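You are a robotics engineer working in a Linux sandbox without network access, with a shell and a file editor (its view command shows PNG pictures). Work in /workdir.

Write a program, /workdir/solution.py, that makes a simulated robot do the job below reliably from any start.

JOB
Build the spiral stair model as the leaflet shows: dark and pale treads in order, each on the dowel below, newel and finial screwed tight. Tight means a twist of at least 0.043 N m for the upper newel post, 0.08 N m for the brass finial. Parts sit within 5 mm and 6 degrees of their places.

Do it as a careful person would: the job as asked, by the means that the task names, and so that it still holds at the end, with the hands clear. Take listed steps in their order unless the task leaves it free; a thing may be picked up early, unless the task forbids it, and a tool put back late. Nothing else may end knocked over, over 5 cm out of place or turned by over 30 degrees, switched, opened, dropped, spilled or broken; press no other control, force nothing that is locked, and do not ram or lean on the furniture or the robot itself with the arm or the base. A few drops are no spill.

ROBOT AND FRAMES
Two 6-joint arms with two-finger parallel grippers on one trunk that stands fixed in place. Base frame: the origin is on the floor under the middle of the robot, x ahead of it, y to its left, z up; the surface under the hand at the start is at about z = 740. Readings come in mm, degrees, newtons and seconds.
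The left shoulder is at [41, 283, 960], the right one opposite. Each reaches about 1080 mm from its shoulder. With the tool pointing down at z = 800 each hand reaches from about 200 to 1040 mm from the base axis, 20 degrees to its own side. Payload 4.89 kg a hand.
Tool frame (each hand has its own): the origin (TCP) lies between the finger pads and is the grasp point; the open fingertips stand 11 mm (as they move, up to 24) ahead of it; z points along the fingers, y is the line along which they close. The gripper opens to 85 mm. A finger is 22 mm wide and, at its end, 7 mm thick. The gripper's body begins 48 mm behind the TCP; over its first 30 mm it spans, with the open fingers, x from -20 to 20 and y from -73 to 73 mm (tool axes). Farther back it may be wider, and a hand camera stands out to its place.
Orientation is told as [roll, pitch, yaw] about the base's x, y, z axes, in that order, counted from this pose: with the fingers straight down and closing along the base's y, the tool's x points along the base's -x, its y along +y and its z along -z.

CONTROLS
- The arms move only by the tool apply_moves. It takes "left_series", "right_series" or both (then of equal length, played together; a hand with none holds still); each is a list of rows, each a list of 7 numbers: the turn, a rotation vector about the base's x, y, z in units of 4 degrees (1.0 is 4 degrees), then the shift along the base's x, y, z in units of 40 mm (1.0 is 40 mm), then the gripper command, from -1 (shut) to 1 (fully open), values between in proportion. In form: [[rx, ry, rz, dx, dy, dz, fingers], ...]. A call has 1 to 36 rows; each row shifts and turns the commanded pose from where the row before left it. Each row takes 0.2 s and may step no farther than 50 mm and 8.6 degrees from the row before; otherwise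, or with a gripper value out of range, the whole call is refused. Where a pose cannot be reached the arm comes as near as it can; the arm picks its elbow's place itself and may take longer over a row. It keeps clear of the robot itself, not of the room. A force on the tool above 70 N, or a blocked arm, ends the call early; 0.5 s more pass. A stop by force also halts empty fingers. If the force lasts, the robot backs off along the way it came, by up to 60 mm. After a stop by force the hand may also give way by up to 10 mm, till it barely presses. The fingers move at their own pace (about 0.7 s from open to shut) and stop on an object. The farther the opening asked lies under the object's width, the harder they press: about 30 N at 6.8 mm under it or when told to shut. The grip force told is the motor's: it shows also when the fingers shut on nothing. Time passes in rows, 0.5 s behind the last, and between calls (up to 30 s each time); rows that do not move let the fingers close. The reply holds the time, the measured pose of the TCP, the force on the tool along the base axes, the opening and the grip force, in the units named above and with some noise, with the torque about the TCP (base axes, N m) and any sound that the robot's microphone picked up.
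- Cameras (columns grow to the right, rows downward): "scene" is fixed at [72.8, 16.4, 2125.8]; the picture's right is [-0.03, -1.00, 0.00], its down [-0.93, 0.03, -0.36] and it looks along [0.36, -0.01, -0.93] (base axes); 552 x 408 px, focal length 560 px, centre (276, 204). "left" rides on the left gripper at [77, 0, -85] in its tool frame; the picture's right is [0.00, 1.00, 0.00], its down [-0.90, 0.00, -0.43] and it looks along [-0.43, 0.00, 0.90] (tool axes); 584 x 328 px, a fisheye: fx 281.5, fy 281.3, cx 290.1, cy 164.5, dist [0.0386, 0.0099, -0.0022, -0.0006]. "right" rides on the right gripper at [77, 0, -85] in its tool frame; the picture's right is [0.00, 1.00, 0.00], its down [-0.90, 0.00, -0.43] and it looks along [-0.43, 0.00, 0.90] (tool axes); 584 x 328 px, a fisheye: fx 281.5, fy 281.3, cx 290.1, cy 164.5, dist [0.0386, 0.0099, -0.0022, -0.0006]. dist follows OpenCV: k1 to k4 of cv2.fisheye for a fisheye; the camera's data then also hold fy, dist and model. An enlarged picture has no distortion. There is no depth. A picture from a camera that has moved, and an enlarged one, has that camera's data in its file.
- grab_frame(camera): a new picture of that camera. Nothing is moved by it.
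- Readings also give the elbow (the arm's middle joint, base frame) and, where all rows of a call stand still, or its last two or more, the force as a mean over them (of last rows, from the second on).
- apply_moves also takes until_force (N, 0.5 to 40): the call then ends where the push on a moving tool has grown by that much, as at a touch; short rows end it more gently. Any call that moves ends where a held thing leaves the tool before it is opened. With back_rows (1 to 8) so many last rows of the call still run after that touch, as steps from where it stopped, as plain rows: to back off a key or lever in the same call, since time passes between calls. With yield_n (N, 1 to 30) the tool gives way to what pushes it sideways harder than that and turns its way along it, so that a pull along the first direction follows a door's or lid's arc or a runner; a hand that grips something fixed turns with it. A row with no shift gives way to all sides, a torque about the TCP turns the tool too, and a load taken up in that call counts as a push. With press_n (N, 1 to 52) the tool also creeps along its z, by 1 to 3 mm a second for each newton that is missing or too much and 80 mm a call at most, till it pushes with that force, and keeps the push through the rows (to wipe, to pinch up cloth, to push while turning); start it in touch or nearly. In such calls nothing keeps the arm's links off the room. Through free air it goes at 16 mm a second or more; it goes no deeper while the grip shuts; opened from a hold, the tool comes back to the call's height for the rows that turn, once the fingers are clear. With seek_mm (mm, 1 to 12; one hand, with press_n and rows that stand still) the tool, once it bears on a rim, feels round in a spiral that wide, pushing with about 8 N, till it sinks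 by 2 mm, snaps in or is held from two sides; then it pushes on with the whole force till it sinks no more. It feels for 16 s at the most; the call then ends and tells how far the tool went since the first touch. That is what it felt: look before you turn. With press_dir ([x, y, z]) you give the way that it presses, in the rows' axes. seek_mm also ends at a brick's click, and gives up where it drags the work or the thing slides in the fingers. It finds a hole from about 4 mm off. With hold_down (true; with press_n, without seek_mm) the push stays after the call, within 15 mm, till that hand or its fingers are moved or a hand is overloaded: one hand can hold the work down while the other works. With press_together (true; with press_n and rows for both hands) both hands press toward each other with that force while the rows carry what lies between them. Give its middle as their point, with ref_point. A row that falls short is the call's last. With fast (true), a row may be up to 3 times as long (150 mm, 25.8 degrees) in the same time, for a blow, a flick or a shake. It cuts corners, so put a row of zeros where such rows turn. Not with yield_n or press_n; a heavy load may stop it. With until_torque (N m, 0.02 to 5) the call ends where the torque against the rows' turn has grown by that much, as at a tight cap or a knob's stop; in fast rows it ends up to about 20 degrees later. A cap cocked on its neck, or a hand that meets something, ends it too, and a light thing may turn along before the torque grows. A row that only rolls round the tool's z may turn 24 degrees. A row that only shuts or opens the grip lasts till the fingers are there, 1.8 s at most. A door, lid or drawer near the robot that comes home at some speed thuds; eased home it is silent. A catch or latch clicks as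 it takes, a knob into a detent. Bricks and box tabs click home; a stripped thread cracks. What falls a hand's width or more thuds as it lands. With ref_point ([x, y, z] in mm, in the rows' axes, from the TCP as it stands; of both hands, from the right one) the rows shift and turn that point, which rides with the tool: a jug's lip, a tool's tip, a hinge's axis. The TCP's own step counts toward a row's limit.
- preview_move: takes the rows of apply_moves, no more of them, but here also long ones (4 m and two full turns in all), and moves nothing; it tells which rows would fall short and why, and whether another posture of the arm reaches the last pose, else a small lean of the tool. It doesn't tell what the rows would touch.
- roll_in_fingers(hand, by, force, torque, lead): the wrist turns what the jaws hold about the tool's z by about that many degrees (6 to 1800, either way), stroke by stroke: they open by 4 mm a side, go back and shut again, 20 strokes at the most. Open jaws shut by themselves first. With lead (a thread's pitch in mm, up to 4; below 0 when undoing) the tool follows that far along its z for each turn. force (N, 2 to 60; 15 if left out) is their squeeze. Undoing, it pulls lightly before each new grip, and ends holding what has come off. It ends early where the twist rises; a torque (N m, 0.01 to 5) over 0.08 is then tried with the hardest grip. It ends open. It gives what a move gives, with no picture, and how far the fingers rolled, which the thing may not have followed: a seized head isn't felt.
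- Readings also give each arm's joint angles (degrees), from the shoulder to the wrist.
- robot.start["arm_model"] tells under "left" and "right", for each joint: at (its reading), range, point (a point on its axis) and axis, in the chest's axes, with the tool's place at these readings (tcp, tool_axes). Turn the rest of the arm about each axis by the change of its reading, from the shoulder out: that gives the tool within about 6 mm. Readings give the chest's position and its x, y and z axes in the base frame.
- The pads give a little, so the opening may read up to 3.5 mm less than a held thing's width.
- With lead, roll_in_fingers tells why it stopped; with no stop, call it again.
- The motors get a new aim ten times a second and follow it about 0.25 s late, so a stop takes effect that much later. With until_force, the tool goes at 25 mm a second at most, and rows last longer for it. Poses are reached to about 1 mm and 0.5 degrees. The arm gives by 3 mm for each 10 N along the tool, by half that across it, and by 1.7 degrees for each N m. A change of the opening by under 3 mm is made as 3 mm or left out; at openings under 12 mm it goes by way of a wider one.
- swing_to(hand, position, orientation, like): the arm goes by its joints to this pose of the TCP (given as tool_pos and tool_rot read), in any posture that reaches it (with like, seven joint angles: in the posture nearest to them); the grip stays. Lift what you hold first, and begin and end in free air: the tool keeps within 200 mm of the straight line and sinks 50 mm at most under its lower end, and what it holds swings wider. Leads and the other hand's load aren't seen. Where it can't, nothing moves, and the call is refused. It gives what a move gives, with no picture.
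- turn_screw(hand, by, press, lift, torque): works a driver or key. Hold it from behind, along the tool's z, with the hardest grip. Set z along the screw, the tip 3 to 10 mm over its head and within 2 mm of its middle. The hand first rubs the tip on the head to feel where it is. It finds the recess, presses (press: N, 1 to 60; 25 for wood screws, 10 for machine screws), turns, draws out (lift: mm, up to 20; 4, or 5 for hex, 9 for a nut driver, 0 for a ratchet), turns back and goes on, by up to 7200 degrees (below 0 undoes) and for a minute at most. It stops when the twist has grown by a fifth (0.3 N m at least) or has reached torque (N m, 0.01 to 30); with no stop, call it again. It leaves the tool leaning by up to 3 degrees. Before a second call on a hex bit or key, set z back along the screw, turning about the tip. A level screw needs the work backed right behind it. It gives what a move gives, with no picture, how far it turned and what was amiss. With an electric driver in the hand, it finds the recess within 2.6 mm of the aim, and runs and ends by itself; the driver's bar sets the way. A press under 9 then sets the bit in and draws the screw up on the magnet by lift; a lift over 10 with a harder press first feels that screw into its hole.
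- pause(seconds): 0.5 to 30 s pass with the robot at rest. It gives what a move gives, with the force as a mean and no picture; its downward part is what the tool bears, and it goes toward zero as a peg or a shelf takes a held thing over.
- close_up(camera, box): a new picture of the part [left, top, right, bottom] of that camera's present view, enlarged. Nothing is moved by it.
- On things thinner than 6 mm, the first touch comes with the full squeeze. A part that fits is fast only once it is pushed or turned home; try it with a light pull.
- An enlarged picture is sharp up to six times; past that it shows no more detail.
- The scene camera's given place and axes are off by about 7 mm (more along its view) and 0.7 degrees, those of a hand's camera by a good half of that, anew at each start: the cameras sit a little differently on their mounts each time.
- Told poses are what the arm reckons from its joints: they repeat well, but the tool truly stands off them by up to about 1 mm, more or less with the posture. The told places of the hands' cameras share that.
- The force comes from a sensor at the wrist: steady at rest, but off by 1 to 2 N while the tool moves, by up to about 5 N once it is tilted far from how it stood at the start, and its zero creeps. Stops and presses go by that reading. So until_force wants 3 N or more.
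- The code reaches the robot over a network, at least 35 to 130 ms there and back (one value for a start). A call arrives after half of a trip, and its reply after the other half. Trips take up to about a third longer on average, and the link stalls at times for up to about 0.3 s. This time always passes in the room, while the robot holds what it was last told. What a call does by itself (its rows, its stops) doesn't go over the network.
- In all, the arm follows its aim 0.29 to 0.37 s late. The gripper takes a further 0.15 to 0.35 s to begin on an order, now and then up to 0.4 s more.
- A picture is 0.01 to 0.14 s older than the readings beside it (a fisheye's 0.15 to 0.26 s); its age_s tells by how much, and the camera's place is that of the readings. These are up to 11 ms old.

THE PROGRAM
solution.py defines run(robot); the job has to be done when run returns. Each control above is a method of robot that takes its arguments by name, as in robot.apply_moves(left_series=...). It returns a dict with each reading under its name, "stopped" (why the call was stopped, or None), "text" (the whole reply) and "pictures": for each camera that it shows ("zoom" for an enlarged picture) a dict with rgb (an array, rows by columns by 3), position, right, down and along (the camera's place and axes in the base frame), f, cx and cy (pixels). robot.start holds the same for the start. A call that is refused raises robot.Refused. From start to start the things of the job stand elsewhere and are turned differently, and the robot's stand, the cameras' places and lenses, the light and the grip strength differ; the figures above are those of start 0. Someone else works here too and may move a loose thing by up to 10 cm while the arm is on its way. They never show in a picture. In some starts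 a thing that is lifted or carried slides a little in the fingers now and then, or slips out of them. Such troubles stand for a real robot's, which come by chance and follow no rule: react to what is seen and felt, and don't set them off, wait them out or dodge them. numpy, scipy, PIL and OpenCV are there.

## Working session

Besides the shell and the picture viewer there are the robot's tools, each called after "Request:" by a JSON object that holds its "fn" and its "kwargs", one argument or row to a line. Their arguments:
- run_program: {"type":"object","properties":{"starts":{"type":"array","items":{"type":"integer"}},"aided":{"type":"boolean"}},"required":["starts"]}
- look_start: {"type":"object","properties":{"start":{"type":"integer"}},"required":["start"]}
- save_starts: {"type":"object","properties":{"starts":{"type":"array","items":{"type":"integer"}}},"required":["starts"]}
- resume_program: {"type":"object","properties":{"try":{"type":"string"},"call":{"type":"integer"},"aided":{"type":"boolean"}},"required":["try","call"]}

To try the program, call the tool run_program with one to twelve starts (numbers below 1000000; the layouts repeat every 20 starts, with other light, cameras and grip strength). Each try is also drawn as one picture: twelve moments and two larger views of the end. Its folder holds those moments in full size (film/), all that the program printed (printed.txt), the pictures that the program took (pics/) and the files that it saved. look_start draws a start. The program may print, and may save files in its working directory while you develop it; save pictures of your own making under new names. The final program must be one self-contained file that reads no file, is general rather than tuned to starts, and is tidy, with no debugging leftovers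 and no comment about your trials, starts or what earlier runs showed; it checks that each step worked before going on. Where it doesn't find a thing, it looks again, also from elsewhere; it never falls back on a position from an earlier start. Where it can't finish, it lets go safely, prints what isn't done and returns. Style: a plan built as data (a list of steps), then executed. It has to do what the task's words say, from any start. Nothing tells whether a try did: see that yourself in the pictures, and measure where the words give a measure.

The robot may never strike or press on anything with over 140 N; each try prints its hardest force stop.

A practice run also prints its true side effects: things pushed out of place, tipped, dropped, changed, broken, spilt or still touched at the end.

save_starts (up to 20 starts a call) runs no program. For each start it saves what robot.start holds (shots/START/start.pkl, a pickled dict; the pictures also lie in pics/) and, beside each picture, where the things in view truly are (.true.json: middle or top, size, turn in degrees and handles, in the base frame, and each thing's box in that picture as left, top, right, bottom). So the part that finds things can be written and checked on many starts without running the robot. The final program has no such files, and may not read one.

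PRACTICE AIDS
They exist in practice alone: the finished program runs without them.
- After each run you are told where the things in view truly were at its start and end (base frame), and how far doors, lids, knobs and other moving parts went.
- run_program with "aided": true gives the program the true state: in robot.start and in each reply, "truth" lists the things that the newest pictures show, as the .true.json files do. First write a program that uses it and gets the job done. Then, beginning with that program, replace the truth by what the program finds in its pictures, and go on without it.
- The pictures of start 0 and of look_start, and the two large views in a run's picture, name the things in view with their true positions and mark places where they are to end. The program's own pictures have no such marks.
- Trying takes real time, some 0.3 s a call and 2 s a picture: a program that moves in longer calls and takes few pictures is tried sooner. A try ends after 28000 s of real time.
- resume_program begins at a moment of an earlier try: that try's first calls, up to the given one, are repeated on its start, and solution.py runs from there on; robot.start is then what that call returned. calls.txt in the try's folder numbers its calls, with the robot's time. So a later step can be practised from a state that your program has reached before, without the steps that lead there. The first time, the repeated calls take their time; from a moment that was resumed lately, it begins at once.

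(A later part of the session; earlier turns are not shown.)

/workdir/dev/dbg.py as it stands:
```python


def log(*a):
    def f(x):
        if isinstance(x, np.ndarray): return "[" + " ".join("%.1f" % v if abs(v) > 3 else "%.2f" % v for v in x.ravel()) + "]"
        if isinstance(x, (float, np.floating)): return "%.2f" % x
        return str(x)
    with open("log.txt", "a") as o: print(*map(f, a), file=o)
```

```bash
cd /workdir/dev; ls; cat build.sh; wc -l p*.py x_*.py dbg.py; cat x_a.py; cat x_b.py; cat t22.py; cat ctx.py
```

```text
bak1
bak2
bak3
base.py
brass.pkl
build.sh
col.py
ctx.py
dbg.py
e1.py
e2.py
e3.py
e4.py
e5.py
e6.py
ed.py
fk.sh
ld.py
m0.npy
m1.py
m2.py
m3.py
p1_geom.py
p1b_kit.py
p2_hand.py
p3_find.py
p4_cell.py
p5_job.py
p6_run.py
raw.py
reach.py
sights.pkl
sights_old.pkl
sights_old_res.pkl
sights_res.pkl
t1.py
t10.py
t11.py
t12.py
t13.py
t13b.py
t14.py
t15.py
t16.py
t17.py
t18.py
t19.py
t2.py
t20.py
t21.py
t22.py
t3.py
t4.py
t5.py
t6.py
t7.py
t8.py
t9.py
t_dbg.py
t_dbg2.py
t_fake.py
t_find.py
t_newel.py
t_plan.py
t_stock.py
t_stray.py
t_vis.py
x1.py
x_a.py
x_b.py
x_drop.py
x_fin.py
x_post.py
x_run.py
x_tight.py
cd /workdir/dev; cat p1_geom.py dbg.py p1b_kit.py p2_hand.py p3_find.py p4_cell.py p5_job.py "$@" > ../solution.py; python3 -c "import ast;ast.parse(open('/workdir/solution.py').read())"
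   316 p1_geom.py
   188 p1b_kit.py
   278 p2_hand.py
   284 p3_find.py
   351 p4_cell.py
   372 p5_job.py
     8 p6_run.py
    42 x_a.py
    45 x_b.py
    72 x_drop.py
    19 x_fin.py
    36 x_post.py
    42 x_run.py
    41 x_tight.py
     8 dbg.py
  2102 total
import pickle, os
RESUME, BASE, UPTO = "026_start153/state15.pkl", 539, 18
def save(job, n):
    t = job.hands[0].readings["time"]
    pickle.dump(dict(fixtures={k: p.pose for k, p in job.fixtures.items()}, loose=[(p.kind, p.pose) for p in job.loose],
                     built=[(p.kind, p.pose) for p in job.built], mounts=[h.mount for h in job.hands],
                     openings=[h.opening for h in job.hands]), open(f"state{n}.pkl", "wb"))
    log("== state", n, "t", t, "call", job.hands[0].robot.last + BASE)
def load(job, f):
    d = pickle.load(open(f, "rb"))
    job.fixtures = {k: Part(k, p) for k, p in d["fixtures"].items()}
    job.loose, job.built = [Part(*p) for p in d["loose"]], [Part(*p) for p in d["built"]]
    for h, m, o in zip(job.hands, d["mounts"], d["openings"]): h.mount, h.opening = m, o
class Counted:
    def __init__(s, r): s.r, s.n, s.start = r, 0, dict(r.start)
    def __getattr__(s, k):
        f = getattr(s.r, k)
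        if k == "Refused": return f
        def g(**a):
            s.n += 1
            o = f(**a)
            for l in o.get("text", "").splitlines():
                if "sound" in l.lower() or "hear" in l.lower() or "microphone" in l.lower(): log("SOUND", k, o.get("time"), l[:200])
            if "time" in o and k not in ("close_up", "grab_frame"): s.last = s.n
            return o
        return g
def begin(robot):
    robot = Counted(robot)
    if "left" not in robot.start["pictures"] or "right" not in robot.start["pictures"]:
        robot.start["pictures"] = {c: robot.grab_frame(camera=c)["pictures"][c] for c in ("left", "right")}
    return Job(robot)
def run(robot):
    job = begin(robot)
    first = 0
    if RESUME:
        load(job, "/workdir/runs/" + RESUME); job.ready = True
        first = len(job.built) + (len(job.built) > 7)
    for action, kind in PLAN[first:UPTO]:
        if not job.do(action, kind):
            print("gave up at", len(job.built)); break
        if action != "align": save(job, len(job.built))
    job.finish()
import pickle, os
RESUME, BASE, UPTO = "026_start153/state15.pkl", 539, 18
def save(job, n):
    t = job.hands[0].readings["time"]
    pickle.dump(dict(fixtures={k: p.pose for k, p in job.fixtures.items()}, loose=[(p.kind, p.pose) for p in job.loose],
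                     built=[(p.kind, p.pose) for p in job.built], mounts=[h.mount for h in job.hands],
                     openings=[h.opening for h in job.hands]), open(f"state{n}.pkl", "wb"))
    log("== state", n, "t", t, "call", job.hands[0].robot.last + BASE)
def load(job, f):
    d = pickle.load(open(f, "rb"))
    job.fixtures = {k: Part(k, p) for k, p in d["fixtures"].items()}
    job.loose, job.built = [Part(*p) for p in d["loose"]], [Part(*p) for p in d["built"]]
    for h, m, o in zip(job.hands, d["mounts"], d["openings"]): h.mount, h.opening = m, o
class Counted:
    def __init__(s, r): s.r, s.n, s.start = r, 0, dict(r.start)
    def __getattr__(s, k):
        f = getattr(s.r, k)
        if k == "Refused": return f
        def g(**a):
            s.n += 1
            o = f(**a)
            for l in o.get("text", "").splitlines():
                if "sound" in l.lower() or "hear" in l.lower() or "microphone" in l.lower(): log("SOUND", k, o.get("time"), l[:200])
            if "time" in o and k not in ("close_up", "grab_frame"): s.last = s.n
            return o
        return g
def begin(robot):
    robot = Counted(robot)
    if "left" not in robot.start["pictures"] or "right" not in robot.start["pictures"]:
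        robot.start["pictures"] = {c: robot.grab_frame(camera=c)["pictures"][c] for c in ("left", "right")}
    return Job(robot)
def run(robot):
    job = begin(robot)
    first = 0
    if RESUME:
        load(job, "/workdir/runs/" + RESUME); job.ready = True
        first = len(job.built) + (len(job.built) > 7)
    for action, kind in PLAN[first:UPTO]:
        if not job.do(action, kind):
            print("gave up at", len(job.built)); break
        if action != "align": save(job, len(job.built))
    job.finish()

_mg = moving_grips
def moving_grips(part): return [g for g in _mg(part) if g.name[0] not in (20, 5)]
from t_fake import *
G['log']=print
job=state(153,'026_start153/state15.pkl'); job.ready=True
for h in job.hands: h.want=0; h.move(at_height(h.pose,LOOKOUT))
try: job.fetch('finial')
except Trouble as t: print(t)
print(OUT)
from ld import *
exec(''.join(open('/workdir/dev/'+f).read() for f in ('p1_geom.py','dbg.py','p1b_kit.py','p2_hand.py','p3_find.py','p4_cell.py','p5_job.py')))
def crop(v,im,pt,mm,k,out=500):
    u=(v.project(np.array(pt,float))+.5)*k; h=mm*v.scale(pt)*k
    M=np.array([[out/2/h,0,out/2-u[0]*out/2/h],[0,out/2/h,out/2-u[1]*out/2/h]])
    return cv2.warpAffine(im,M,(out,out),flags=cv2.INTER_LINEAR)
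log=lambda *a:print(*a)
```

```bash
cd /workdir/dev; cat p1_geom.py dbg.py p1b_kit.py
```

```text
from copy import copy
from itertools import islice, product

import cv2
import numpy as np
from scipy.optimize import least_squares
from scipy.spatial.distance import cdist
from scipy.spatial.transform import Rotation


# ---------------------------------------------------------------- frames

def unit(v):
    v = np.asarray(v, float)
    return v / (np.linalg.norm(v, axis=-1, keepdims=True) + 1e-12)


def wrap(angle):
    return (angle + 180.0) % 360.0 - 180.0


def turn(axis, angle):
    return Rotation.from_euler(axis, angle, degrees=True).as_matrix()


def frame(position=(0, 0, 0), axes=None):
    pose = np.eye(4)
    pose[:3, 3] = position
    if axes is not None:
        pose[:3, :3] = axes
    return pose


def level(position, yaw):
    return frame(position, turn("z", yaw))


def nudge(six):
    """A small motion: shift in mm, then rotation vector in degrees."""
    return frame(six[:3], Rotation.from_rotvec(six[3:6], degrees=True).as_matrix())


def shifted(pose, by):
    return frame(by) @ pose


def raised(pose, by):
    return shifted(pose, (0, 0, by))


def at_height(pose, z):
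    return raised(pose, z - pose[2, 3])


def backed(pose, by):
    """A tool pose drawn back upward, along the pads."""
    closing = pose[:3, 1]
    return shifted(pose, by * unit([0, 0, 1] - closing[2] * closing))


def carry(pose, points):
    return np.asarray(points, float) @ pose[:3, :3].T + pose[:3, 3]


def yaw_of(pose):
    return float(np.degrees(np.arctan2(pose[1, 0], pose[0, 0])))


def tilt_of(pose):
    return float(np.degrees(np.arccos(np.clip(pose[2, 2], -1, 1))))


def difference(a, b):
    """Distance and angle between two poses."""
    return np.linalg.norm(a[:3, 3] - b[:3, 3]), np.degrees(Rotation.from_matrix(a[:3, :3].T @ b[:3, :3]).magnitude())


def grid(*axes):
    return np.stack(np.meshgrid(*axes, indexing="ij"), -1).reshape(-1, len(axes))


def polar(radius, angle, z=0.0):
    a = np.radians(angle)
    return np.stack(np.broadcast_arrays(radius * np.cos(a), radius * np.sin(a), z), -1)


inv = np.linalg.inv
DOWN = np.diag([-1.0, 1.0, -1.0])


def tool(position, yaw, lean=0.0):
    """Tool pose with the fingers down; a positive lean lifts the camera's side."""
    return frame(position, turn("z", yaw) @ turn("y", lean) @ DOWN)


# ---------------------------------------------------------------- pictures

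class View:
    """A picture and the camera that took it; mount corrects the camera's told place."""

    def __init__(self, data, mount=None):
        self.rgb = np.asarray(data["rgb"], np.float32)[..., :3]
        axes = np.array([data["right"], data["down"], data["along"]], float).T
        self.told = frame(data["position"], Rotation.from_matrix(axes).as_matrix())
        self.pose = self.told if mount is None else self.told @ mount
        self.focal = np.array([data["f"], data.get("fy", data["f"])], float)
        self.centre = np.array([data["cx"], data["cy"]], float)
        self.fisheye = np.array(data["dist"], float) if data.get("model") == "fisheye" else None
        self.size = np.array(self.rgb.shape[1::-1])
        self.smooth = cv2.GaussianBlur(self.rgb, (0, 0), 0.8)
        self.hidden = np.zeros(self.rgb.shape[:2], np.uint8)
        if self.fisheye is None:
            self.centre -= 0.5

    def bend(self, angle):
        return np.polyval(np.r_[self.fisheye[::-1], 1.0], angle * angle)

    def project(self, points, pose=None):
        p = carry(inv(self.pose if pose is None else pose), points)
        if self.fisheye is None:
            return p[..., :2] / np.maximum(p[..., 2:], 1e-3) * self.focal + self.centre
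        radius = np.linalg.norm(p[..., :2], axis=-1, keepdims=True) + 1e-9
        angle = np.minimum(np.arctan2(radius, p[..., 2:]), 1.5)
        return p[..., :2] / radius * angle * self.bend(angle) * self.focal + self.centre

    def rays(self, pixels):
        xy = (np.asarray(pixels, float) - self.centre) / self.focal
        if self.fisheye is None:
            z = np.ones_like(xy[..., :1])
        else:
            angle = bent = np.linalg.norm(xy, axis=-1, keepdims=True) + 1e-9
            for _ in range(8):
                angle = bent / self.bend(angle)
            xy, z = xy / bent * np.sin(angle), np.cos(angle)
        return unit(np.concatenate([xy, z], -1) @ self.pose[:3, :3].T)

    def on_plane(self, pixels, z):
        rays, eye = self.rays(pixels), self.pose[:3, 3]
        return eye + rays * (z - eye[2]) / rays[..., 2:]

    def inside(self, pixels, margin=2):
        return np.all((pixels >= margin) & (pixels <= self.size - 1 - margin), axis=-1)

    def without(self, bodies):
        """The same view, with the pixels that these clusters of points cover marked as unusable."""
        view = copy(self)
        view.hidden = self.hidden.copy()
        for points in bodies:
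            cv2.fillConvexPoly(view.hidden, cv2.convexHull(np.int32(np.clip(self.project(points), -8000, 8000))), 1)
        return view

    def shows(self, points):
        pixels = self.project(points)
        return self.inside(pixels, 4) & (self.sample(pixels, self.hidden) == 0)

    def sample(self, pixels, image=None):
        flat = np.asarray(pixels, np.float32).reshape(len(pixels), -1, 2)
        image = self.smooth if image is None else image
        out = cv2.remap(image, flat, None, cv2.INTER_LINEAR, borderMode=cv2.BORDER_REPLICATE)
        return out.reshape(np.shape(pixels)[:-1] + image.shape[2:])

    def scale(self, point):
        """Pixels for a millimetre at that point."""
        return self.focal[0] / np.linalg.norm(np.asarray(point) - self.pose[:3, 3])


# ---------------------------------------------------------------- models that are fitted to the edges in a picture

def along_polygon(corners, spacing):
    """Points on the sides of an anticlockwise polygon, with their directions."""
    points, directions = [], []
    for a, b in zip(corners, np.roll(corners, -1, axis=0)):
        count = max(1, int(round(np.linalg.norm(b - a) / spacing)))
        for share in (np.arange(count) + 0.5) / count:
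            points.append(a + share * (b - a))
            directions.append(unit(b - a))
    return np.array(points), np.array(directions)


def along_circle(centre, radius, count, hole=False):
    angles = np.arange(count) * 360.0 / count
    return np.asarray(centre) + polar(radius, angles), polar(1.0, angles + (-90 if hole else 90))


class Faces:
    """Flat faces, each as (normal, rims); seen from outside, a face lies to the left of its rims' directions."""

    tolerance, shrink = 0.25, 0.001

    def __init__(self, *faces):
        rims = [(points, directions, np.tile(normal, (len(points), 1))) for normal, rims in faces for points, directions in rims]
        self.points, self.directions, self.normals = (np.concatenate(part) for part in zip(*rims))

    def edges(self, view, pose):
        """Model points on the rims of the faces in view, and the outward direction of each in the picture."""
        def image(points):
            return view.project(carry(pose, points))

        facing = np.sum(unit(carry(inv(pose), view.pose[:3, 3]) - self.points) * self.normals, axis=1) > 0.3
        points, directions = self.points[facing], self.directions[facing]
        normal = unit(image(points + 0.1 * directions) - image(points))[:, ::-1] * [1, -1]
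        outward = image(points + 0.1 * np.cross(directions, self.normals[facing])) - image(points)
        return points, normal * np.sign(np.sum(outward * normal, axis=1))[:, None]

    @staticmethod
    def cue(colour):
        """How much each place across an edge looks like the first end of the face's colour."""
        face = colour[:, :4].mean(axis=1, keepdims=True)
        away = np.linalg.norm(colour - face, axis=2) / (np.linalg.norm(face, axis=2) + 20)
        before = np.maximum.accumulate(np.pad(away, ((0, 0), (6, 0)))[:, :-10], axis=1)
        return (away[:, 4:] - away[:, :-4]) / (1 + (before / 0.12) ** 2)


class Turned:
    """A brass part turned about z, known by its silhouette. profile: (radius, z) pairs going up; span: the z range to use."""

    tolerance, shrink = 0.4, 0.2

    def __init__(self, profile, span=(-1e3, 1e3)):
        self.profile = np.array([(0, profile[0][1])] + list(profile) + [(0, profile[-1][1])], float)
        self.normals = unit(np.diff(self.profile, axis=0))[:, ::-1] * [1, -1]
        self.rings = polar(self.profile[:, :1], np.arange(0, 360, 7.5), self.profile[:, 1:])
        self.span = span

    def contour(self, eye):
        """Points where the lines of sight from the eye graze the surface."""
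        points = []
        for k, (a, b, (out, up)) in enumerate(zip(self.profile, self.profile[1:], self.normals)):
            if out > 0.01:
                radius, z = np.linspace(a, b, int(np.linalg.norm(b - a) / 1.2) + 3)[1:-1].T
                cosine = (radius + up / out * (z - eye[2])) / (np.hypot(*eye[:2]) + 1e-6)
                for side in (1, -1):
                    angle = np.arctan2(eye[1], eye[0]) + side * np.arccos(np.clip(cosine, -1, 1))
                    points.append(polar(radius, np.degrees(angle), z)[np.abs(cosine) < 1])
            if k:
                ring = self.rings[k]
                facing = [np.sum((n[0] * unit(ring * [1, 1, 0]) + [0, 0, n[1]]) * (eye - ring), axis=1) > 0 for n in self.normals[k - 1:k + 1]]
                points.append(ring[facing[0] != facing[1]][::int(np.ceil(9 / a[0]))])
        points = np.concatenate(points)
        return points[(points[:, 2] >= self.span[0]) & (points[:, 2] <= self.span[1])]

    def mask(self, view, pose):
        mask = np.zeros(view.rgb.shape[:2], np.uint8)
        rings = np.clip(view.project(carry(pose, self.rings)), -4000, 4000)
        for a, b in zip(rings, rings[1:]):
            cv2.fillConvexPoly(mask, cv2.convexHull(np.int32(np.round(16 * np.r_[a, b]))), 1, cv2.LINE_8, 4)
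        return mask.astype(np.float32)

    def edges(self, view, pose):
        soft = cv2.GaussianBlur(self.mask(view, pose), (0, 0), 1.5)
        points = self.contour(carry(inv(pose), view.pose[:3, 3]))
        pixels = view.project(carry(pose, points))
        keep = view.inside(pixels) & (view.sample(pixels, soft) < 0.8)
        if not keep.any():
            return np.zeros((0, 3)), np.zeros((0, 2))
        slope = [view.sample(pixels[keep] - d, soft) - view.sample(pixels[keep] + d, soft) for d in np.eye(2)]
        return points[keep], unit(np.stack(slope, -1))

    @staticmethod
    def cue(colour):
        """Brass has less blue in it than anything round it."""
        blue = (colour[..., 2] + 3) / (colour[..., 1] + 8)
        return 0.4 * (blue[:, 4:] - blue[:, :-4]) * (np.minimum.accumulate(blue, axis=1)[:, :-4] < 0.72)


def match_edges(view, model, pose, reach):
    """Look across each model edge, up to reach mm. Returns (points, pixels, normals) and how many were in view."""
    points, normal = model.edges(view, pose)
    if not len(points):
        return (points, normal, normal), 0
    pixels = view.project(carry(pose, points))
    span = int(np.clip(reach * view.scale(pose[:3, 3]), 2, 45)) + 3
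    offsets = np.arange(-span, span + 0.1, 0.5)
    line = pixels[:, None] + offsets[:, None] * normal[:, None]
    tangent = normal[:, None, ::-1] * [1, -1]
    colour = np.mean([view.sample(line + k * tangent) for k in (-2.4, -1.2, 0, 1.2, 2.4)], axis=0)
    cue = model.cue(colour)
    change = np.linalg.norm(colour[:, 4:] - colour[:, :-4], axis=2)
    rows, last = np.arange(len(points)), cue.shape[1] - 2
    best = np.clip(cue.argmax(axis=1), 1, last)
    for _ in range(4):
        best = np.clip(best - 1 + np.argmax([change[rows, best + k] for k in (-1, 0, 1)], axis=0), 1, last)
    a, b, c = (change[rows, best + k] for k in (-1, 0, 1))
    offset = offsets[best + 2] + 0.5 * np.clip(0.5 * (a - c) / np.minimum(a - 2 * b + c, -1e-9), -1, 1)
    seen = view.inside(line[:, 0]) & view.inside(line[:, -1]) & view.shows(carry(pose, points))
    good = seen & (cue.max(axis=1) > 0.02) & (best > 1) & (best < last)
    return (points[good], (pixels + offset[:, None] * normal)[good], normal[good]), int(seen.sum())


def misses(view, matches, pose, camera=None):
    """How far, in mm, the model's edges lie from the matched ones."""
    points, pixels, normal = matches
    return np.sum((view.project(carry(pose, points), camera) - pixels) * normal, axis=1) / view.scale(pose[:3, 3])


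def fit_model(views, model, pose, slack, reaches=(3.0, 1.5, 0.7, 0.5)):
    """Refine a part's pose. slack: how far it may be off (3 x mm, 3 x degrees) in its own axes.

    Returns the pose and the share of the model's edges that the pictures confirm.
    """
    start, six, share, slack = pose, np.zeros(7), 0.0, np.r_[slack, model.shrink]
    pixel = 1 / views[0].scale(pose[:3, 3])
    for reach in reaches:
        matches, seen = zip(*(match_edges(view, model, pose, reach) for view in views))
        if sum(len(m[0]) for m in matches) < 12:
            return start, 0.0

        def errors(x):
            return np.concatenate([misses(view, m, start @ nudge(x)) for view, m in zip(views, matches)]) - x[6]

        grain = max(0.15 * reach, 0.35 * pixel)
        six = least_squares(lambda x: np.r_[errors(x) / np.sqrt(grain ** 2 + errors(x) ** 2 / 2), x / slack], six,
                            x_scale=np.minimum(slack, 1.0), max_nfev=15, ftol=1e-4).x
        pose = start @ nudge(six)
        share = np.sum(np.abs(errors(six)) < max(model.tolerance, pixel)) / max(sum(seen), 36)
    return pose, float(share)


def log(*a):
    def f(x):
        if isinstance(x, np.ndarray): return "[" + " ".join("%.1f" % v if abs(v) > 3 else "%.2f" % v for v in x.ravel()) + "]"
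        if isinstance(x, (float, np.floating)): return "%.2f" % x
        return str(x)
    with open("log.txt", "a") as o: print(*map(f, a), file=o)


# ---------------------------------------------------------------- the kit (mm, degrees)

PLAN = [("stack", "dark"), ("stack", "pale"), ("stack", "pale"), ("stack", "pale"), ("stack", "dark"), ("stack", "pale"),
        ("screw", "post"), ("align", "stair"),
        ("stack", "pale"), ("stack", "pale"), ("stack", "dark"), ("stack", "pale"), ("stack", "pale"), ("stack", "pale"),
        ("stack", "landing"), ("stack", "collar"),
        ("screw", "finial"), ("align", "stair")]

SHADES = ("pale", "dark")
TABLE = 740.0
THICK = 16.0
PLINTH_TOP, STAND_TOP = TABLE + 24.0, TABLE + 22.0
LOWER_SHOULDER = PLINTH_TOP + 106.0
POST_LENGTH = 116.0
UPPER_SHOULDER = LOWER_SHOULDER + POST_LENGTH
LOWER_STUD, STUD = 13.0, 11.0
COLLAR_HEIGHT = 12.0
COLLAR_TOP = PLINTH_TOP + 13 * THICK + COLLAR_HEIGHT
FINIAL_RADIUS = 11.2
STEP_ANGLE = 24.0
HOLE = polar(42.0, -STEP_ANGLE / 2)
DOWEL = polar(42.0, STEP_ANGLE / 2)
DOWEL_HEIGHT = 7.0

TREAD = np.r_[polar(92.0, np.linspace(-13, 13, 5)), polar(16.0, np.arange(90, 271, 22.5))]
LANDING = np.r_[[[115, -16, 0], [115, 38, 0], [12, 38, 0]], polar(16.0, np.arange(112.5, 271, 22.5))]
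HANDRAIL = grid([34, 117], [28, 41], [33, 46])
PLINTH = polar(95 * np.sqrt(2), np.arange(45, 360, 90))
STAND = polar(22 * np.sqrt(2), np.arange(45, 360, 90))
LEAFLET_WIDTH, LEAFLET_DEPTH, LEAFLET_HEIGHT = 430.0, 155.0, 270.0
POST_PROFILE = [(6, -POST_LENGTH), (6, -1.2), (5.2, 0), (3, 0), (3, STUD - 1.5), (2, STUD)]
FINIAL_PROFILE = [(10.8, 0), (10.8, 13), (5.8, 16.2), (10.5, 21.1), (11.5, 26.2), (8.2, 32), (2.2, 35.3)]

UP = np.array([0, 0, 1.0])
BORES = [along_circle((0, 0, 0), 6.23, 32, True), along_circle(HOLE, 3.0, 16, True)]


def top_face(outline):
    return UP, [along_polygon(outline, 2.0)] + BORES


def all_faces(outline):
    """Top, underside and walls of a tread or landing."""
    faces = [top_face(outline), (-UP, [(points - THICK * UP, -directions) for points, directions in top_face(outline)[1]])]
    for a, b in zip(outline, np.roll(outline, -1, axis=0)):
        points, directions = along_polygon(np.array([b, a, a - THICK * UP, b - THICK * UP]), 2.0)
        sharp = (directions[:, 2] == 0) | ((points[:, 0] > 85) & (np.linalg.norm(b - a) > 20))
        faces.append((np.cross(unit(b - a), UP), [(points[sharp], directions[sharp])]))
    return faces


OUTLINES = {"pale": TREAD, "dark": TREAD, "landing": LANDING}
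SOLIDS = {kind: Faces(*all_faces(outline)) for kind, outline in OUTLINES.items()}
MODELS = {kind: Faces(top_face(outline)) for kind, outline in OUTLINES.items()}
MODELS.update(plinth=Faces((UP, [along_polygon(PLINTH, 5.0)])), stand=Faces((UP, [along_polygon(STAND, 2.0)])),
              collar=Faces((UP, [along_circle((0, 0, 0), 13.0, 64), along_circle((0, 0, 0), 6.2, 32, True)])),
              post=Turned(POST_PROFILE), finial=Turned(FINIAL_PROFILE))


def slab(outline, bottom):
    """Points all over a flat part whose top is at z = 0."""
    rim, directions = along_polygon(outline, 4.0)
    top = grid(*(np.arange(low, high, 8.0) for low, high in zip(outline.min(0)[:2], outline.max(0)[:2])), [0])
    within = (np.cross(directions, top[:, None] - rim)[..., 2] > 3).all(axis=1)
    return np.concatenate([outline, rim, rim + [0, 0, bottom], top[within], top[within][::2] + [0, 0, bottom]])


def rod(radius, bottom, top):
    return polar(radius, np.arange(0, 360, 45), np.linspace(bottom, top, int((top - bottom) / 5) + 2)[:, None]).reshape(-1, 3)


def leaflet_body():
    y, s = grid(np.linspace(-0.5, 0.5, 45) * (LEAFLET_WIDTH + 20), np.linspace(0, 2, 50)).T
    return np.c_[s * LEAFLET_DEPTH, y, (1 - abs(1 - s)) * LEAFLET_HEIGHT]


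TREAD_BODY = np.r_[slab(TREAD, -THICK), [DOWEL + [0, 0, DOWEL_HEIGHT]]]
BODIES = {"pale": TREAD_BODY, "dark": TREAD_BODY,
          "landing": np.r_[slab(LANDING, -THICK), grid(np.linspace(38, 113, 16), [34.5], np.linspace(6, 42, 7))],
          "collar": rod(13, -COLLAR_HEIGHT, 0), "post": np.r_[rod(6, -POST_LENGTH, 0), rod(3, 0, STUD)],
          "finial": rod(FINIAL_RADIUS, 0, 35.5), "plinth": np.r_[slab(PLINTH, TABLE - PLINTH_TOP), rod(6, 0, 106), rod(3, 106, 106 + LOWER_STUD)],
          "brass": rod(17, 0, 22), "wood": rod(30, 0, 45), "unknown": rod(30, 0, 45),
          "stand": slab(STAND, TABLE - STAND_TOP), "leaflet": leaflet_body()}
DEPTH = {kind: -body[:, 2].min() for kind, body in BODIES.items()}


class Part:
    def __init__(self, kind, pose):
        self.kind, self.pose = kind, pose

    def body(self):
        return carry(self.pose, BODIES[self.kind])

    def middle(self):
        body = self.body()
        return (body.max(0) + body.min(0)) / 2

    def upright(self):
        return tilt_of(self.pose) < 20

    def astray(self):
        """Whether this is a tread or landing that does not lie flat on the table."""
        return self.kind in OUTLINES and (tilt_of(self.pose) > 3 or self.pose[2, 3] > TABLE + THICK + 3)


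def handrails(parts):
    return [carry(part.pose, HANDRAIL) for part in parts if part.kind == "landing"]


STANDING, LYING = np.eye(3), turn("y", 90)


def resting(kind, middle, yaw, attitude=STANDING, floor=TABLE):
    """A part that touches the floor in this attitude, with its middle over that place."""
    body = BODIES[kind] @ attitude.T
    low, high = body.min(0), body.max(0)
    return Part(kind, level([*middle[:2], floor], yaw) @ frame(-np.r_[(low + high)[:2] / 2, low[2]], attitude))


class Grip:
    """A way to hold a part: the tool's pose in the part's frame, and the attitude in which the part is put down.

    The lowest edge of the fingertips is level with `at`, which is given in the frame `within` whose z points up.
    """

    def __init__(self, at, width, yaw, lean=0.0, within=np.eye(4), attitude=STANDING):
        pose = tool((0, 0, 0), yaw, lean)
        lift = [0, 0, 11 * abs(np.sin(np.radians(lean)))]
        self.pose = within @ shifted(pose, np.add(at, lift) - carry(pose, (0, 0, fingertip(width))))
        self.width, self.opening, self.attitude = width, width + 11, attitude
        self.name = (at[0], round(yaw), lean)


ROUND_YAWS = (0, 45, -45, 90, -90, 135, -135, 180)
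DIAMETER = {"collar": 26.0, "post": 12.0, "finial": 2 * FINIAL_RADIUS}


def grips_from_above(part, finial_height, leans):
    height = {"collar": 2.5 - COLLAR_HEIGHT, "post": -44, "finial": finial_height}[part.kind]
    return [Grip((0, 0, height), DIAMETER[part.kind], yaw - yaw_of(part.pose), lean) for lean in leans for yaw in ROUND_YAWS]


def fitting_grips(part):
    """The grips with which a part can go on the newel, the best first.

    A tread is held by its hub, or it would jam like a drawer; the tool leans outward to clear the newel.
    """
    if not part.upright():
        return []
    if part.kind in SHADES:
        return [Grip((x, 0, 3 - THICK), 32.5, yaw, lean) for x, yaw, leans in ((-9, 0, (32, 15, 48, 0)), (0, 180, (30, 15, 44))) for lean in leans]
    if part.kind == "landing":
        return [Grip((12, 11, -11), 54.0, yaw, lean) for yaw in (0, 180) for lean in (0, 12, -12, 22, -22)]
    return grips_from_above(part, 5, (0, 15) if part.kind == "collar" else (0,))


def moving_grips(part):
    """The grips with which a part can be moved on the table, stood up, or tipped so that it falls the right way up."""
    leans, up = (0, 15, -15, 30, -30), part.pose[2, :3]
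    if part.kind in DIAMETER:
        if part.upright():
            return grips_from_above(part, 3, leans)
        width, foot = DIAMETER[part.kind], -74 if part.kind == "post" else 0
        ways = [(13, 180, -30), (11, 0, 60)] + [(x, yaw, lean) for x in (13, 20, 5) for lean in (0, 25) for yaw in (180, 0)]
        grips = [Grip((foot + x, 0, 2.2 - width / 2), width, yaw, lean, frame(axes=LYING.T)) for x, yaw, lean in ways]
        by_its_ends = product((0, 25, 45), (90, -90)) if part.kind == "finial" else []
        return grips + [Grip((17.6, 0, 2.2 - width / 2), 35.3, yaw, lean, frame(axes=LYING.T)) for lean, yaw in by_its_ends]
    if abs(up[1]) > 0.7:
        side = np.sign(up[1])
        within = frame((0, 0, -THICK / 2), turn("x", -90 * side))
        return [Grip((x, 0, -2), THICK, yaw, lean, within, turn("x", 48 * side))
                for lean in leans[:3] for x in ((62, 20) if part.kind in SHADES else (20,)) for yaw in (0, 180)]
    y, width = (0, 33.0) if part.kind in SHADES else (11, 54.0)
    if up[2] < 0:
        within = frame((0, 0, -THICK), turn("x", 180))
        return [Grip((12, -y, 5 - THICK), width, 180, lean, within, turn("y", pitch)) for lean, pitch in ((60, 60), (45, 62), (30, 64))]
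    if part.kind == "landing":
        return [Grip((x, y, -11), width, yaw, lean) for x in (23, 95) for lean in leans[:3] for yaw in (0, 180)]
    grips = [Grip((x, y, z - THICK), width + 0.1 * x, yaw, lean) for z in (2.5, 7) for x in (40, 10, 75) for lean in leans for yaw in (0, 180)]
    return grips + [Grip(DOWEL + [0, aside, 1.0], 5.0, yaw) for aside, yaws in ((-5, (90, -90)), (0, (0, 180))) for yaw in yaws]


def straddling_grips(kind):
    """Places for the open fingers astride the far end of a step."""
    at, width = ((75, 0, 5 - THICK), 41.0) if kind in SHADES else ((95, 11, 5 - THICK), 54.0)
    return [Grip(at, width, yaw, lean) for lean in (0, 15, -15, 30, -30) for yaw in (0, 180)]
```

```bash
cd /workdir/dev; cat p2_hand.py
```

```text
# ---------------------------------------------------------------- arms

class Trouble(Exception):
    """A step did not go as it should."""


CAMERA_AT = np.array([77.0, 0.0, -85.0])
CAMERA_LOOKS = unit([-0.4305, 0.0, 0.9026])
REAL_JOINTS = [0, 1, 3, 4, 5, 6]
WRIST_LIMIT = 173.5
SHOULDER = (41.0, 283.0)


def fingertip(gap):
    """How far the fingertips stand ahead of the TCP."""
    return float(np.interp(gap, [0, 20, 40, 56, 70, 85], [24.3, 24.3, 22.7, 19.9, 16.2, 11.0]))


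def gripper_boxes(gap):
    """Boxes round the gripper in the tool frame, as (low, high) corners; each has a twin at -y."""
    y, tip = gap / 2, fingertip(gap)
    return np.array([[(-11, y, tip - 40), (11, y + 7, tip)], [(-9, y + 7, tip - 42), (9, y + 14, tip - 6)],
                     [(-18, y, tip - 64), (18, y + 33, tip - 41)], [(-20, 0, -100), (20, 70, -48)],
                     [(-38, 0, -150), (38, 38, -96)], [(-53, 0, -124), (-30, 16, -81)], [(38, 0, -120), (62, 8, -96)],
                     [(61, 0, -120), (99, 14, -80)]], float)


def gripper_corners(boxes):
    """The eight corners of each box and of its twin."""
    corners = np.where(grid([0, 1], [0, 1], [0, 1]), boxes[:, None, 1], boxes[:, None, 0])
    return np.r_[corners, corners * [1, -1, 1]]


def box_distance(points, boxes):
    outside = np.maximum(boxes[:, 0] - points[:, None], points[:, None] - boxes[:, 1])
    return float(np.linalg.norm(np.maximum(outside, 0), axis=2).min(initial=1e3))


class Arm:
    """The joint chain of one arm, in the posture with the elbow up and the wrist outward."""

    def __init__(self, model, chest):
        self.rest = np.array(model["at"], float)[REAL_JOINTS]
        self.limits = np.array(model["range"], float)[REAL_JOINTS]
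        self.points = np.array(model["point"], float)[REAL_JOINTS] + chest
        self.axes = unit(np.array(model["axis"], float)[REAL_JOINTS])
        self.tool = frame(np.array(model["tcp"]) + chest, Rotation.from_matrix(np.array(model["tool_axes"]).T).as_matrix())
        self.chest, self.solved = chest, {}

    def forward(self, joints):
        """The tool's pose, and a point and the direction of each joint's axis."""
        turns = Rotation.from_rotvec(self.axes * (joints - self.rest)[:, None], degrees=True).as_matrix()
        pose, points, axes = np.eye(4), [], []
        for point, axis, r in zip(self.points, self.axes, turns):
            points.append(carry(pose, point))
            axes.append(pose[:3, :3] @ axis)
            pose = pose @ frame(point - r @ point, r)
        return pose @ self.tool, np.array(points), np.array(axes)

    def solve(self, goal):
        """Joint angles for a tool pose, or None. The last joint's limit is left to the caller."""
        key = np.round(goal, 3).tobytes()
        if key not in self.solved:
            self.solved[key] = self.search(goal)
        return self.solved[key]

    def search(self, goal):
        joints = self.rest.copy()
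        for _ in range(25):
            pose, points, axes = self.forward(joints)
            spin = Rotation.from_matrix(goal[:3, :3] @ pose[:3, :3].T)
            twist = spin.as_quat(canonical=True)
            twist = 2 * np.arctan2(twist[:3] @ axes[5], twist[3])
            swing = (spin * Rotation.from_rotvec(-twist * axes[5])).as_rotvec()
            joints[5] = wrap(joints[5] + np.degrees(twist))
            error = np.r_[goal[:3, 3] - pose[:3, 3], 200 * swing]
            if np.linalg.norm(error) < 0.5:
                within = (joints > self.limits[:, 0] + 3) & (joints < self.limits[:, 1] - 3)
                return joints if within[:5].all() and joints[2] > 12 and 20 < joints[4] < 160 and self.off_trunk(points[3:5]) else None
            jacobian = np.r_[np.cross(axes, pose[:3, 3] - points).T, 200 * axes.T]
            step = np.degrees(np.linalg.solve(jacobian.T @ jacobian + 100 * np.eye(6), jacobian.T @ error))
            joints += step * min(1.0, 25 / (np.abs(step).max() + 1e-9))
            joints[2] = max(joints[2], 4.0)
        return None

    def off_trunk(self, points):
        """Whether these points of the wrist keep away from the line between the shoulders."""
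        nearest = self.chest + np.c_[np.full(len(points), SHOULDER[0]), np.clip(points[:, 1], -SHOULDER[1], SHOULDER[1]), np.zeros(len(points))]
        return np.linalg.norm(points - nearest, axis=1).min() > 225

    def reaches(self, goal, margin=0.0):
        joints = self.solve(goal)
        return joints is not None and abs(joints[5]) <= WRIST_LIMIT - margin

    def links(self, joints):
        """Capsules round the wrist and the forearm: (end, end, radius)."""
        pose, points, _ = self.forward(joints)
        elbow, forearm_end, wrist = points[2:5]
        head = carry(pose, (0, 0, -242))
        return [(carry(pose, (0, 0, -150)), carry(pose, (0, 0, -265)), 42), (head, wrist + 25 * unit(wrist - head), 43),
                (wrist, forearm_end + 25 * unit(forearm_end - wrist), 45), (forearm_end, elbow, 50)]


class Hand:
    """One arm with its gripper and camera. While it holds a part, held is that part and hold its pose in the tool frame."""

    def __init__(self, robot, side, readings):
        self.robot, self.side, self.readings = robot, side, readings
        self.sign = 1.0 if side == "left" else -1.0
        self.arm = Arm(robot.start["arm_model"][side], np.array(robot.start["chest position"], float))
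        self.lens = View(robot.start["pictures"][side])
        self.camera = inv(self.pose) @ self.lens.told
        self.mount = np.eye(4)
        self.opening = 85.0
        self.held = self.hold = None

    def read(self, name):
        return np.array(self.readings[f"{self.side}_{name}"], float)

    @property
    def pose(self):
        return frame(self.read("tool_pos"), turn("xyz", self.read("tool_rot")) @ DOWN)

    @property
    def gap(self):
        return float(self.read("finger_gap"))

    @property
    def height(self):
        """The z of the held part's underside."""
        return (self.pose @ self.hold)[2, 3] - DEPTH[self.held.kind]

    def clearance(self, pose, points, gap):
        """The least room that gripper and arm leave to the points and the table; negative where the pose is out of reach."""
        joints = self.arm.solve(pose)
        if joints is None:
            return -1.0
        boxes, local = gripper_boxes(gap), carry(inv(pose), points)
        local[:, 1] = np.abs(local[:, 1])
        room = [box_distance(local[np.abs(local).max(axis=1) < 190], boxes)]
        room.append(carry(pose, gripper_corners(boxes))[..., 2].min() - TABLE + 1.5)
        for a, b, radius in self.arm.links(joints):
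            along = np.clip((points - a) @ (b - a) / ((b - a) @ (b - a)), 0, 1)
            room.append(np.linalg.norm(points - a - along[:, None] * (b - a), axis=1).min() - radius - 8)
            room.append(min(a[2], b[2]) - radius - 8 - TABLE)
        return min(room)

    def play(self, poses, **options):
        """Send the tool through the poses, one a row. Returns why it stopped early, or None."""
        rows = []
        for before, pose in zip([self.pose] + poses, poses):
            spin = Rotation.from_matrix(pose[:3, :3] @ before[:3, :3].T).as_rotvec(degrees=True)
            shift = pose[:3, 3] - before[:3, 3]
            rows.append([float(x) for x in (*spin / 4, *shift / 40, self.opening / 42.5 - 1)])
        for first in range(0, len(rows), 36):
            self.readings.update(self.robot.apply_moves(**{f"{self.side}_series": rows[first:first + 36]}, **options))
            if self.readings["stopped"]:
                log("stopped", self.side, self.readings["stopped"][28:100], self.pose[:3, 3], self.read("contact_force"))
                return self.readings["stopped"]
        return None

    def line(self, start, goal, step=40.0):
        """Poses along a straight line; the tool turns the way round that the last joint allows."""
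        shift = goal[:3, 3] - start[:3, 3]
        a, b = self.arm.solve(start), self.arm.solve(goal)
        far = a is not None and b is not None and (np.linalg.norm(shift[:2]) > 30 or abs(b[5] - a[5]) > 10)
        roll = self.sign * (a[5] - b[5]) if far else 0.0
        rest = Rotation.from_matrix(goal[:3, :3] @ turn("z", -roll) @ start[:3, :3].T).as_rotvec(degrees=True)
        turning = np.linalg.norm(rest + roll * start[:3, 2]) + 0.3 * np.linalg.norm(rest)
        count = int(np.ceil(max(np.linalg.norm(shift) / step, turning / 7.0, 1)))
        poses = []
        for s in np.arange(1, count + 1) / count:
            axes = Rotation.from_rotvec(s * rest, degrees=True).as_matrix() @ start[:3, :3] @ turn("z", s * roll)
            pose = frame(start[:3, 3] + s * shift, axes)
            joints = self.arm.solve(pose) if far and s < 1 else None
            if joints is not None:
                wanted = a[5] + s * (b[5] - a[5])
                wrist = wanted + wrap(joints[5] - wanted)
                pose = pose @ level((0, 0, 0), self.sign * (wrist - np.clip(wrist, -WRIST_LIMIT, WRIST_LIMIT)))
            poses.append(pose)
        return poses

    def path(self, goals, step=40.0):
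        poses = [self.pose]
        for goal in goals:
            if max(difference(poses[-1], goal)) > 0.01:
                poses += self.line(poses[-1], goal, step) + [goal]
        return poses[1:]

    def move(self, *goals, step=40.0, rest=1, **options):
        poses = [self.pose]
        for pose in self.path(goals, step):
            if difference(poses[-1], pose)[1] > 8.4:
                poses += self.line(poses[-1], pose)[:-1]
            poses.append(pose)
        return self.play(poses[1:] + [poses[-1]] * rest, **options)

    def settle(self, goal, within=0.5):
        """Take out what the joints fall short."""
        for _ in range(2):
            if max(difference(self.pose, goal)) < within:
                break
            spin = Rotation.from_matrix(self.pose[:3, :3].T @ goal[:3, :3]).as_rotvec(degrees=True)
            self.move(self.pose @ nudge(0.6 * np.r_[(inv(self.pose) @ goal)[:3, 3], spin]), step=10, rest=0)

    def feel(self):
        """The force on the tool at rest."""
        self.play([self.pose] * 3)
        return self.read("mean force")

    def check_hold(self):
        if self.gap < 2.5:
            raise Trouble(f"the {self.held.kind} part slipped out")

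    def sink(self, z, zero, step, limit):
        """Lower the held part's underside to z, giving way to side forces. False if something bears it up before."""
        side, stalls = np.zeros(3), 0
        for _ in range(20):
            before = self.height
            if before < z + 0.6 or stalls == 3:
                break
            stopped = self.move(shifted(self.pose, side - [0, 0, min(before - z, 5 * step)]), step=step, rest=2, until_force=limit)
            force = (self.feel() if stopped else self.read("mean force")) - zero
            self.check_hold()
            side = np.clip(force * [0.1, 0.1, 0], -0.6, 0.6)
            stalls += bool(stopped) and self.height > before - 1
            log("   sink", self.height - z, force) if np.abs(force).max() > 4 else None
            if force[2] > 0.7 * limit or (stopped and force[2] > 1.5):
                self.move(shifted(self.pose, side + [0, 0, max(force[2] - 2, 0) / 4]), rest=0)
                return False
        return self.height < z + 2

    def seek(self):
        """Feel round for the stud on whose rim the held part bears."""
        self.play([self.pose] * 2, press_n=4, seek_mm=4)
        log("seek", self.pose[:3, 3], [l for l in self.readings["text"].splitlines() if "mm" in l or "stop" in l])
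        self.feel()
        self.check_hold()
        log("after seek", self.pose[:3, 3], self.read("mean force"))

    def jaws(self, opening):
        self.opening = float(np.clip(opening, 0, 85))
        self.play([self.pose] * 3)

    def roll(self, **options):
        self.readings.update(self.robot.roll_in_fingers(hand=self.side, **options))
        self.opening = self.gap
        log("roll", self.pose[:3, 3], self.readings["fingers rolled"], self.readings["stopped"])
        return self.readings["stopped"]

    def without_fingers(self, view, pose, gap):
        return view.without(carry(pose, gripper_corners(np.maximum(gripper_boxes(gap)[:4], [-99, -99, -62]))))

    def would_see(self, pose, gap, points, covers):
        """Whether the camera, with the tool at this pose, would see these points past the fingers and these bodies."""
        view = self.lens.without([])
        view.pose = pose @ self.camera
        return self.without_fingers(view, pose, gap).without(covers).shows(points).all()

    def enlarge(self, box):
        reply = self.robot.close_up(camera=self.side, box=[int(round(x)) for x in box])
        return self.without_fingers(View(reply["pictures"]["zoom"], self.mount), self.pose, self.gap)

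    def zoom(self, points, margin=1.15):
        """An enlarged picture that holds these points."""
        pixels = self.lens.project(points, self.pose @ self.camera @ self.mount)
        middle = (pixels.max(0) + pixels.min(0)) / 2
        half = np.clip(margin * np.ptp(pixels, axis=0).max() / 2, 35, self.lens.size[1] / 2)
        middle = np.clip(middle, half, self.lens.size - half)
        return self.enlarge(np.r_[middle - half, middle + half])


def looking_at(point, distance, yaw, lean=0.0):
    """The tool pose that has the point in the middle of the hand's picture."""
    pose = tool((0, 0, 0), yaw, lean)
    return shifted(pose, np.asarray(point) - carry(pose, CAMERA_AT + distance * CAMERA_LOOKS))
```

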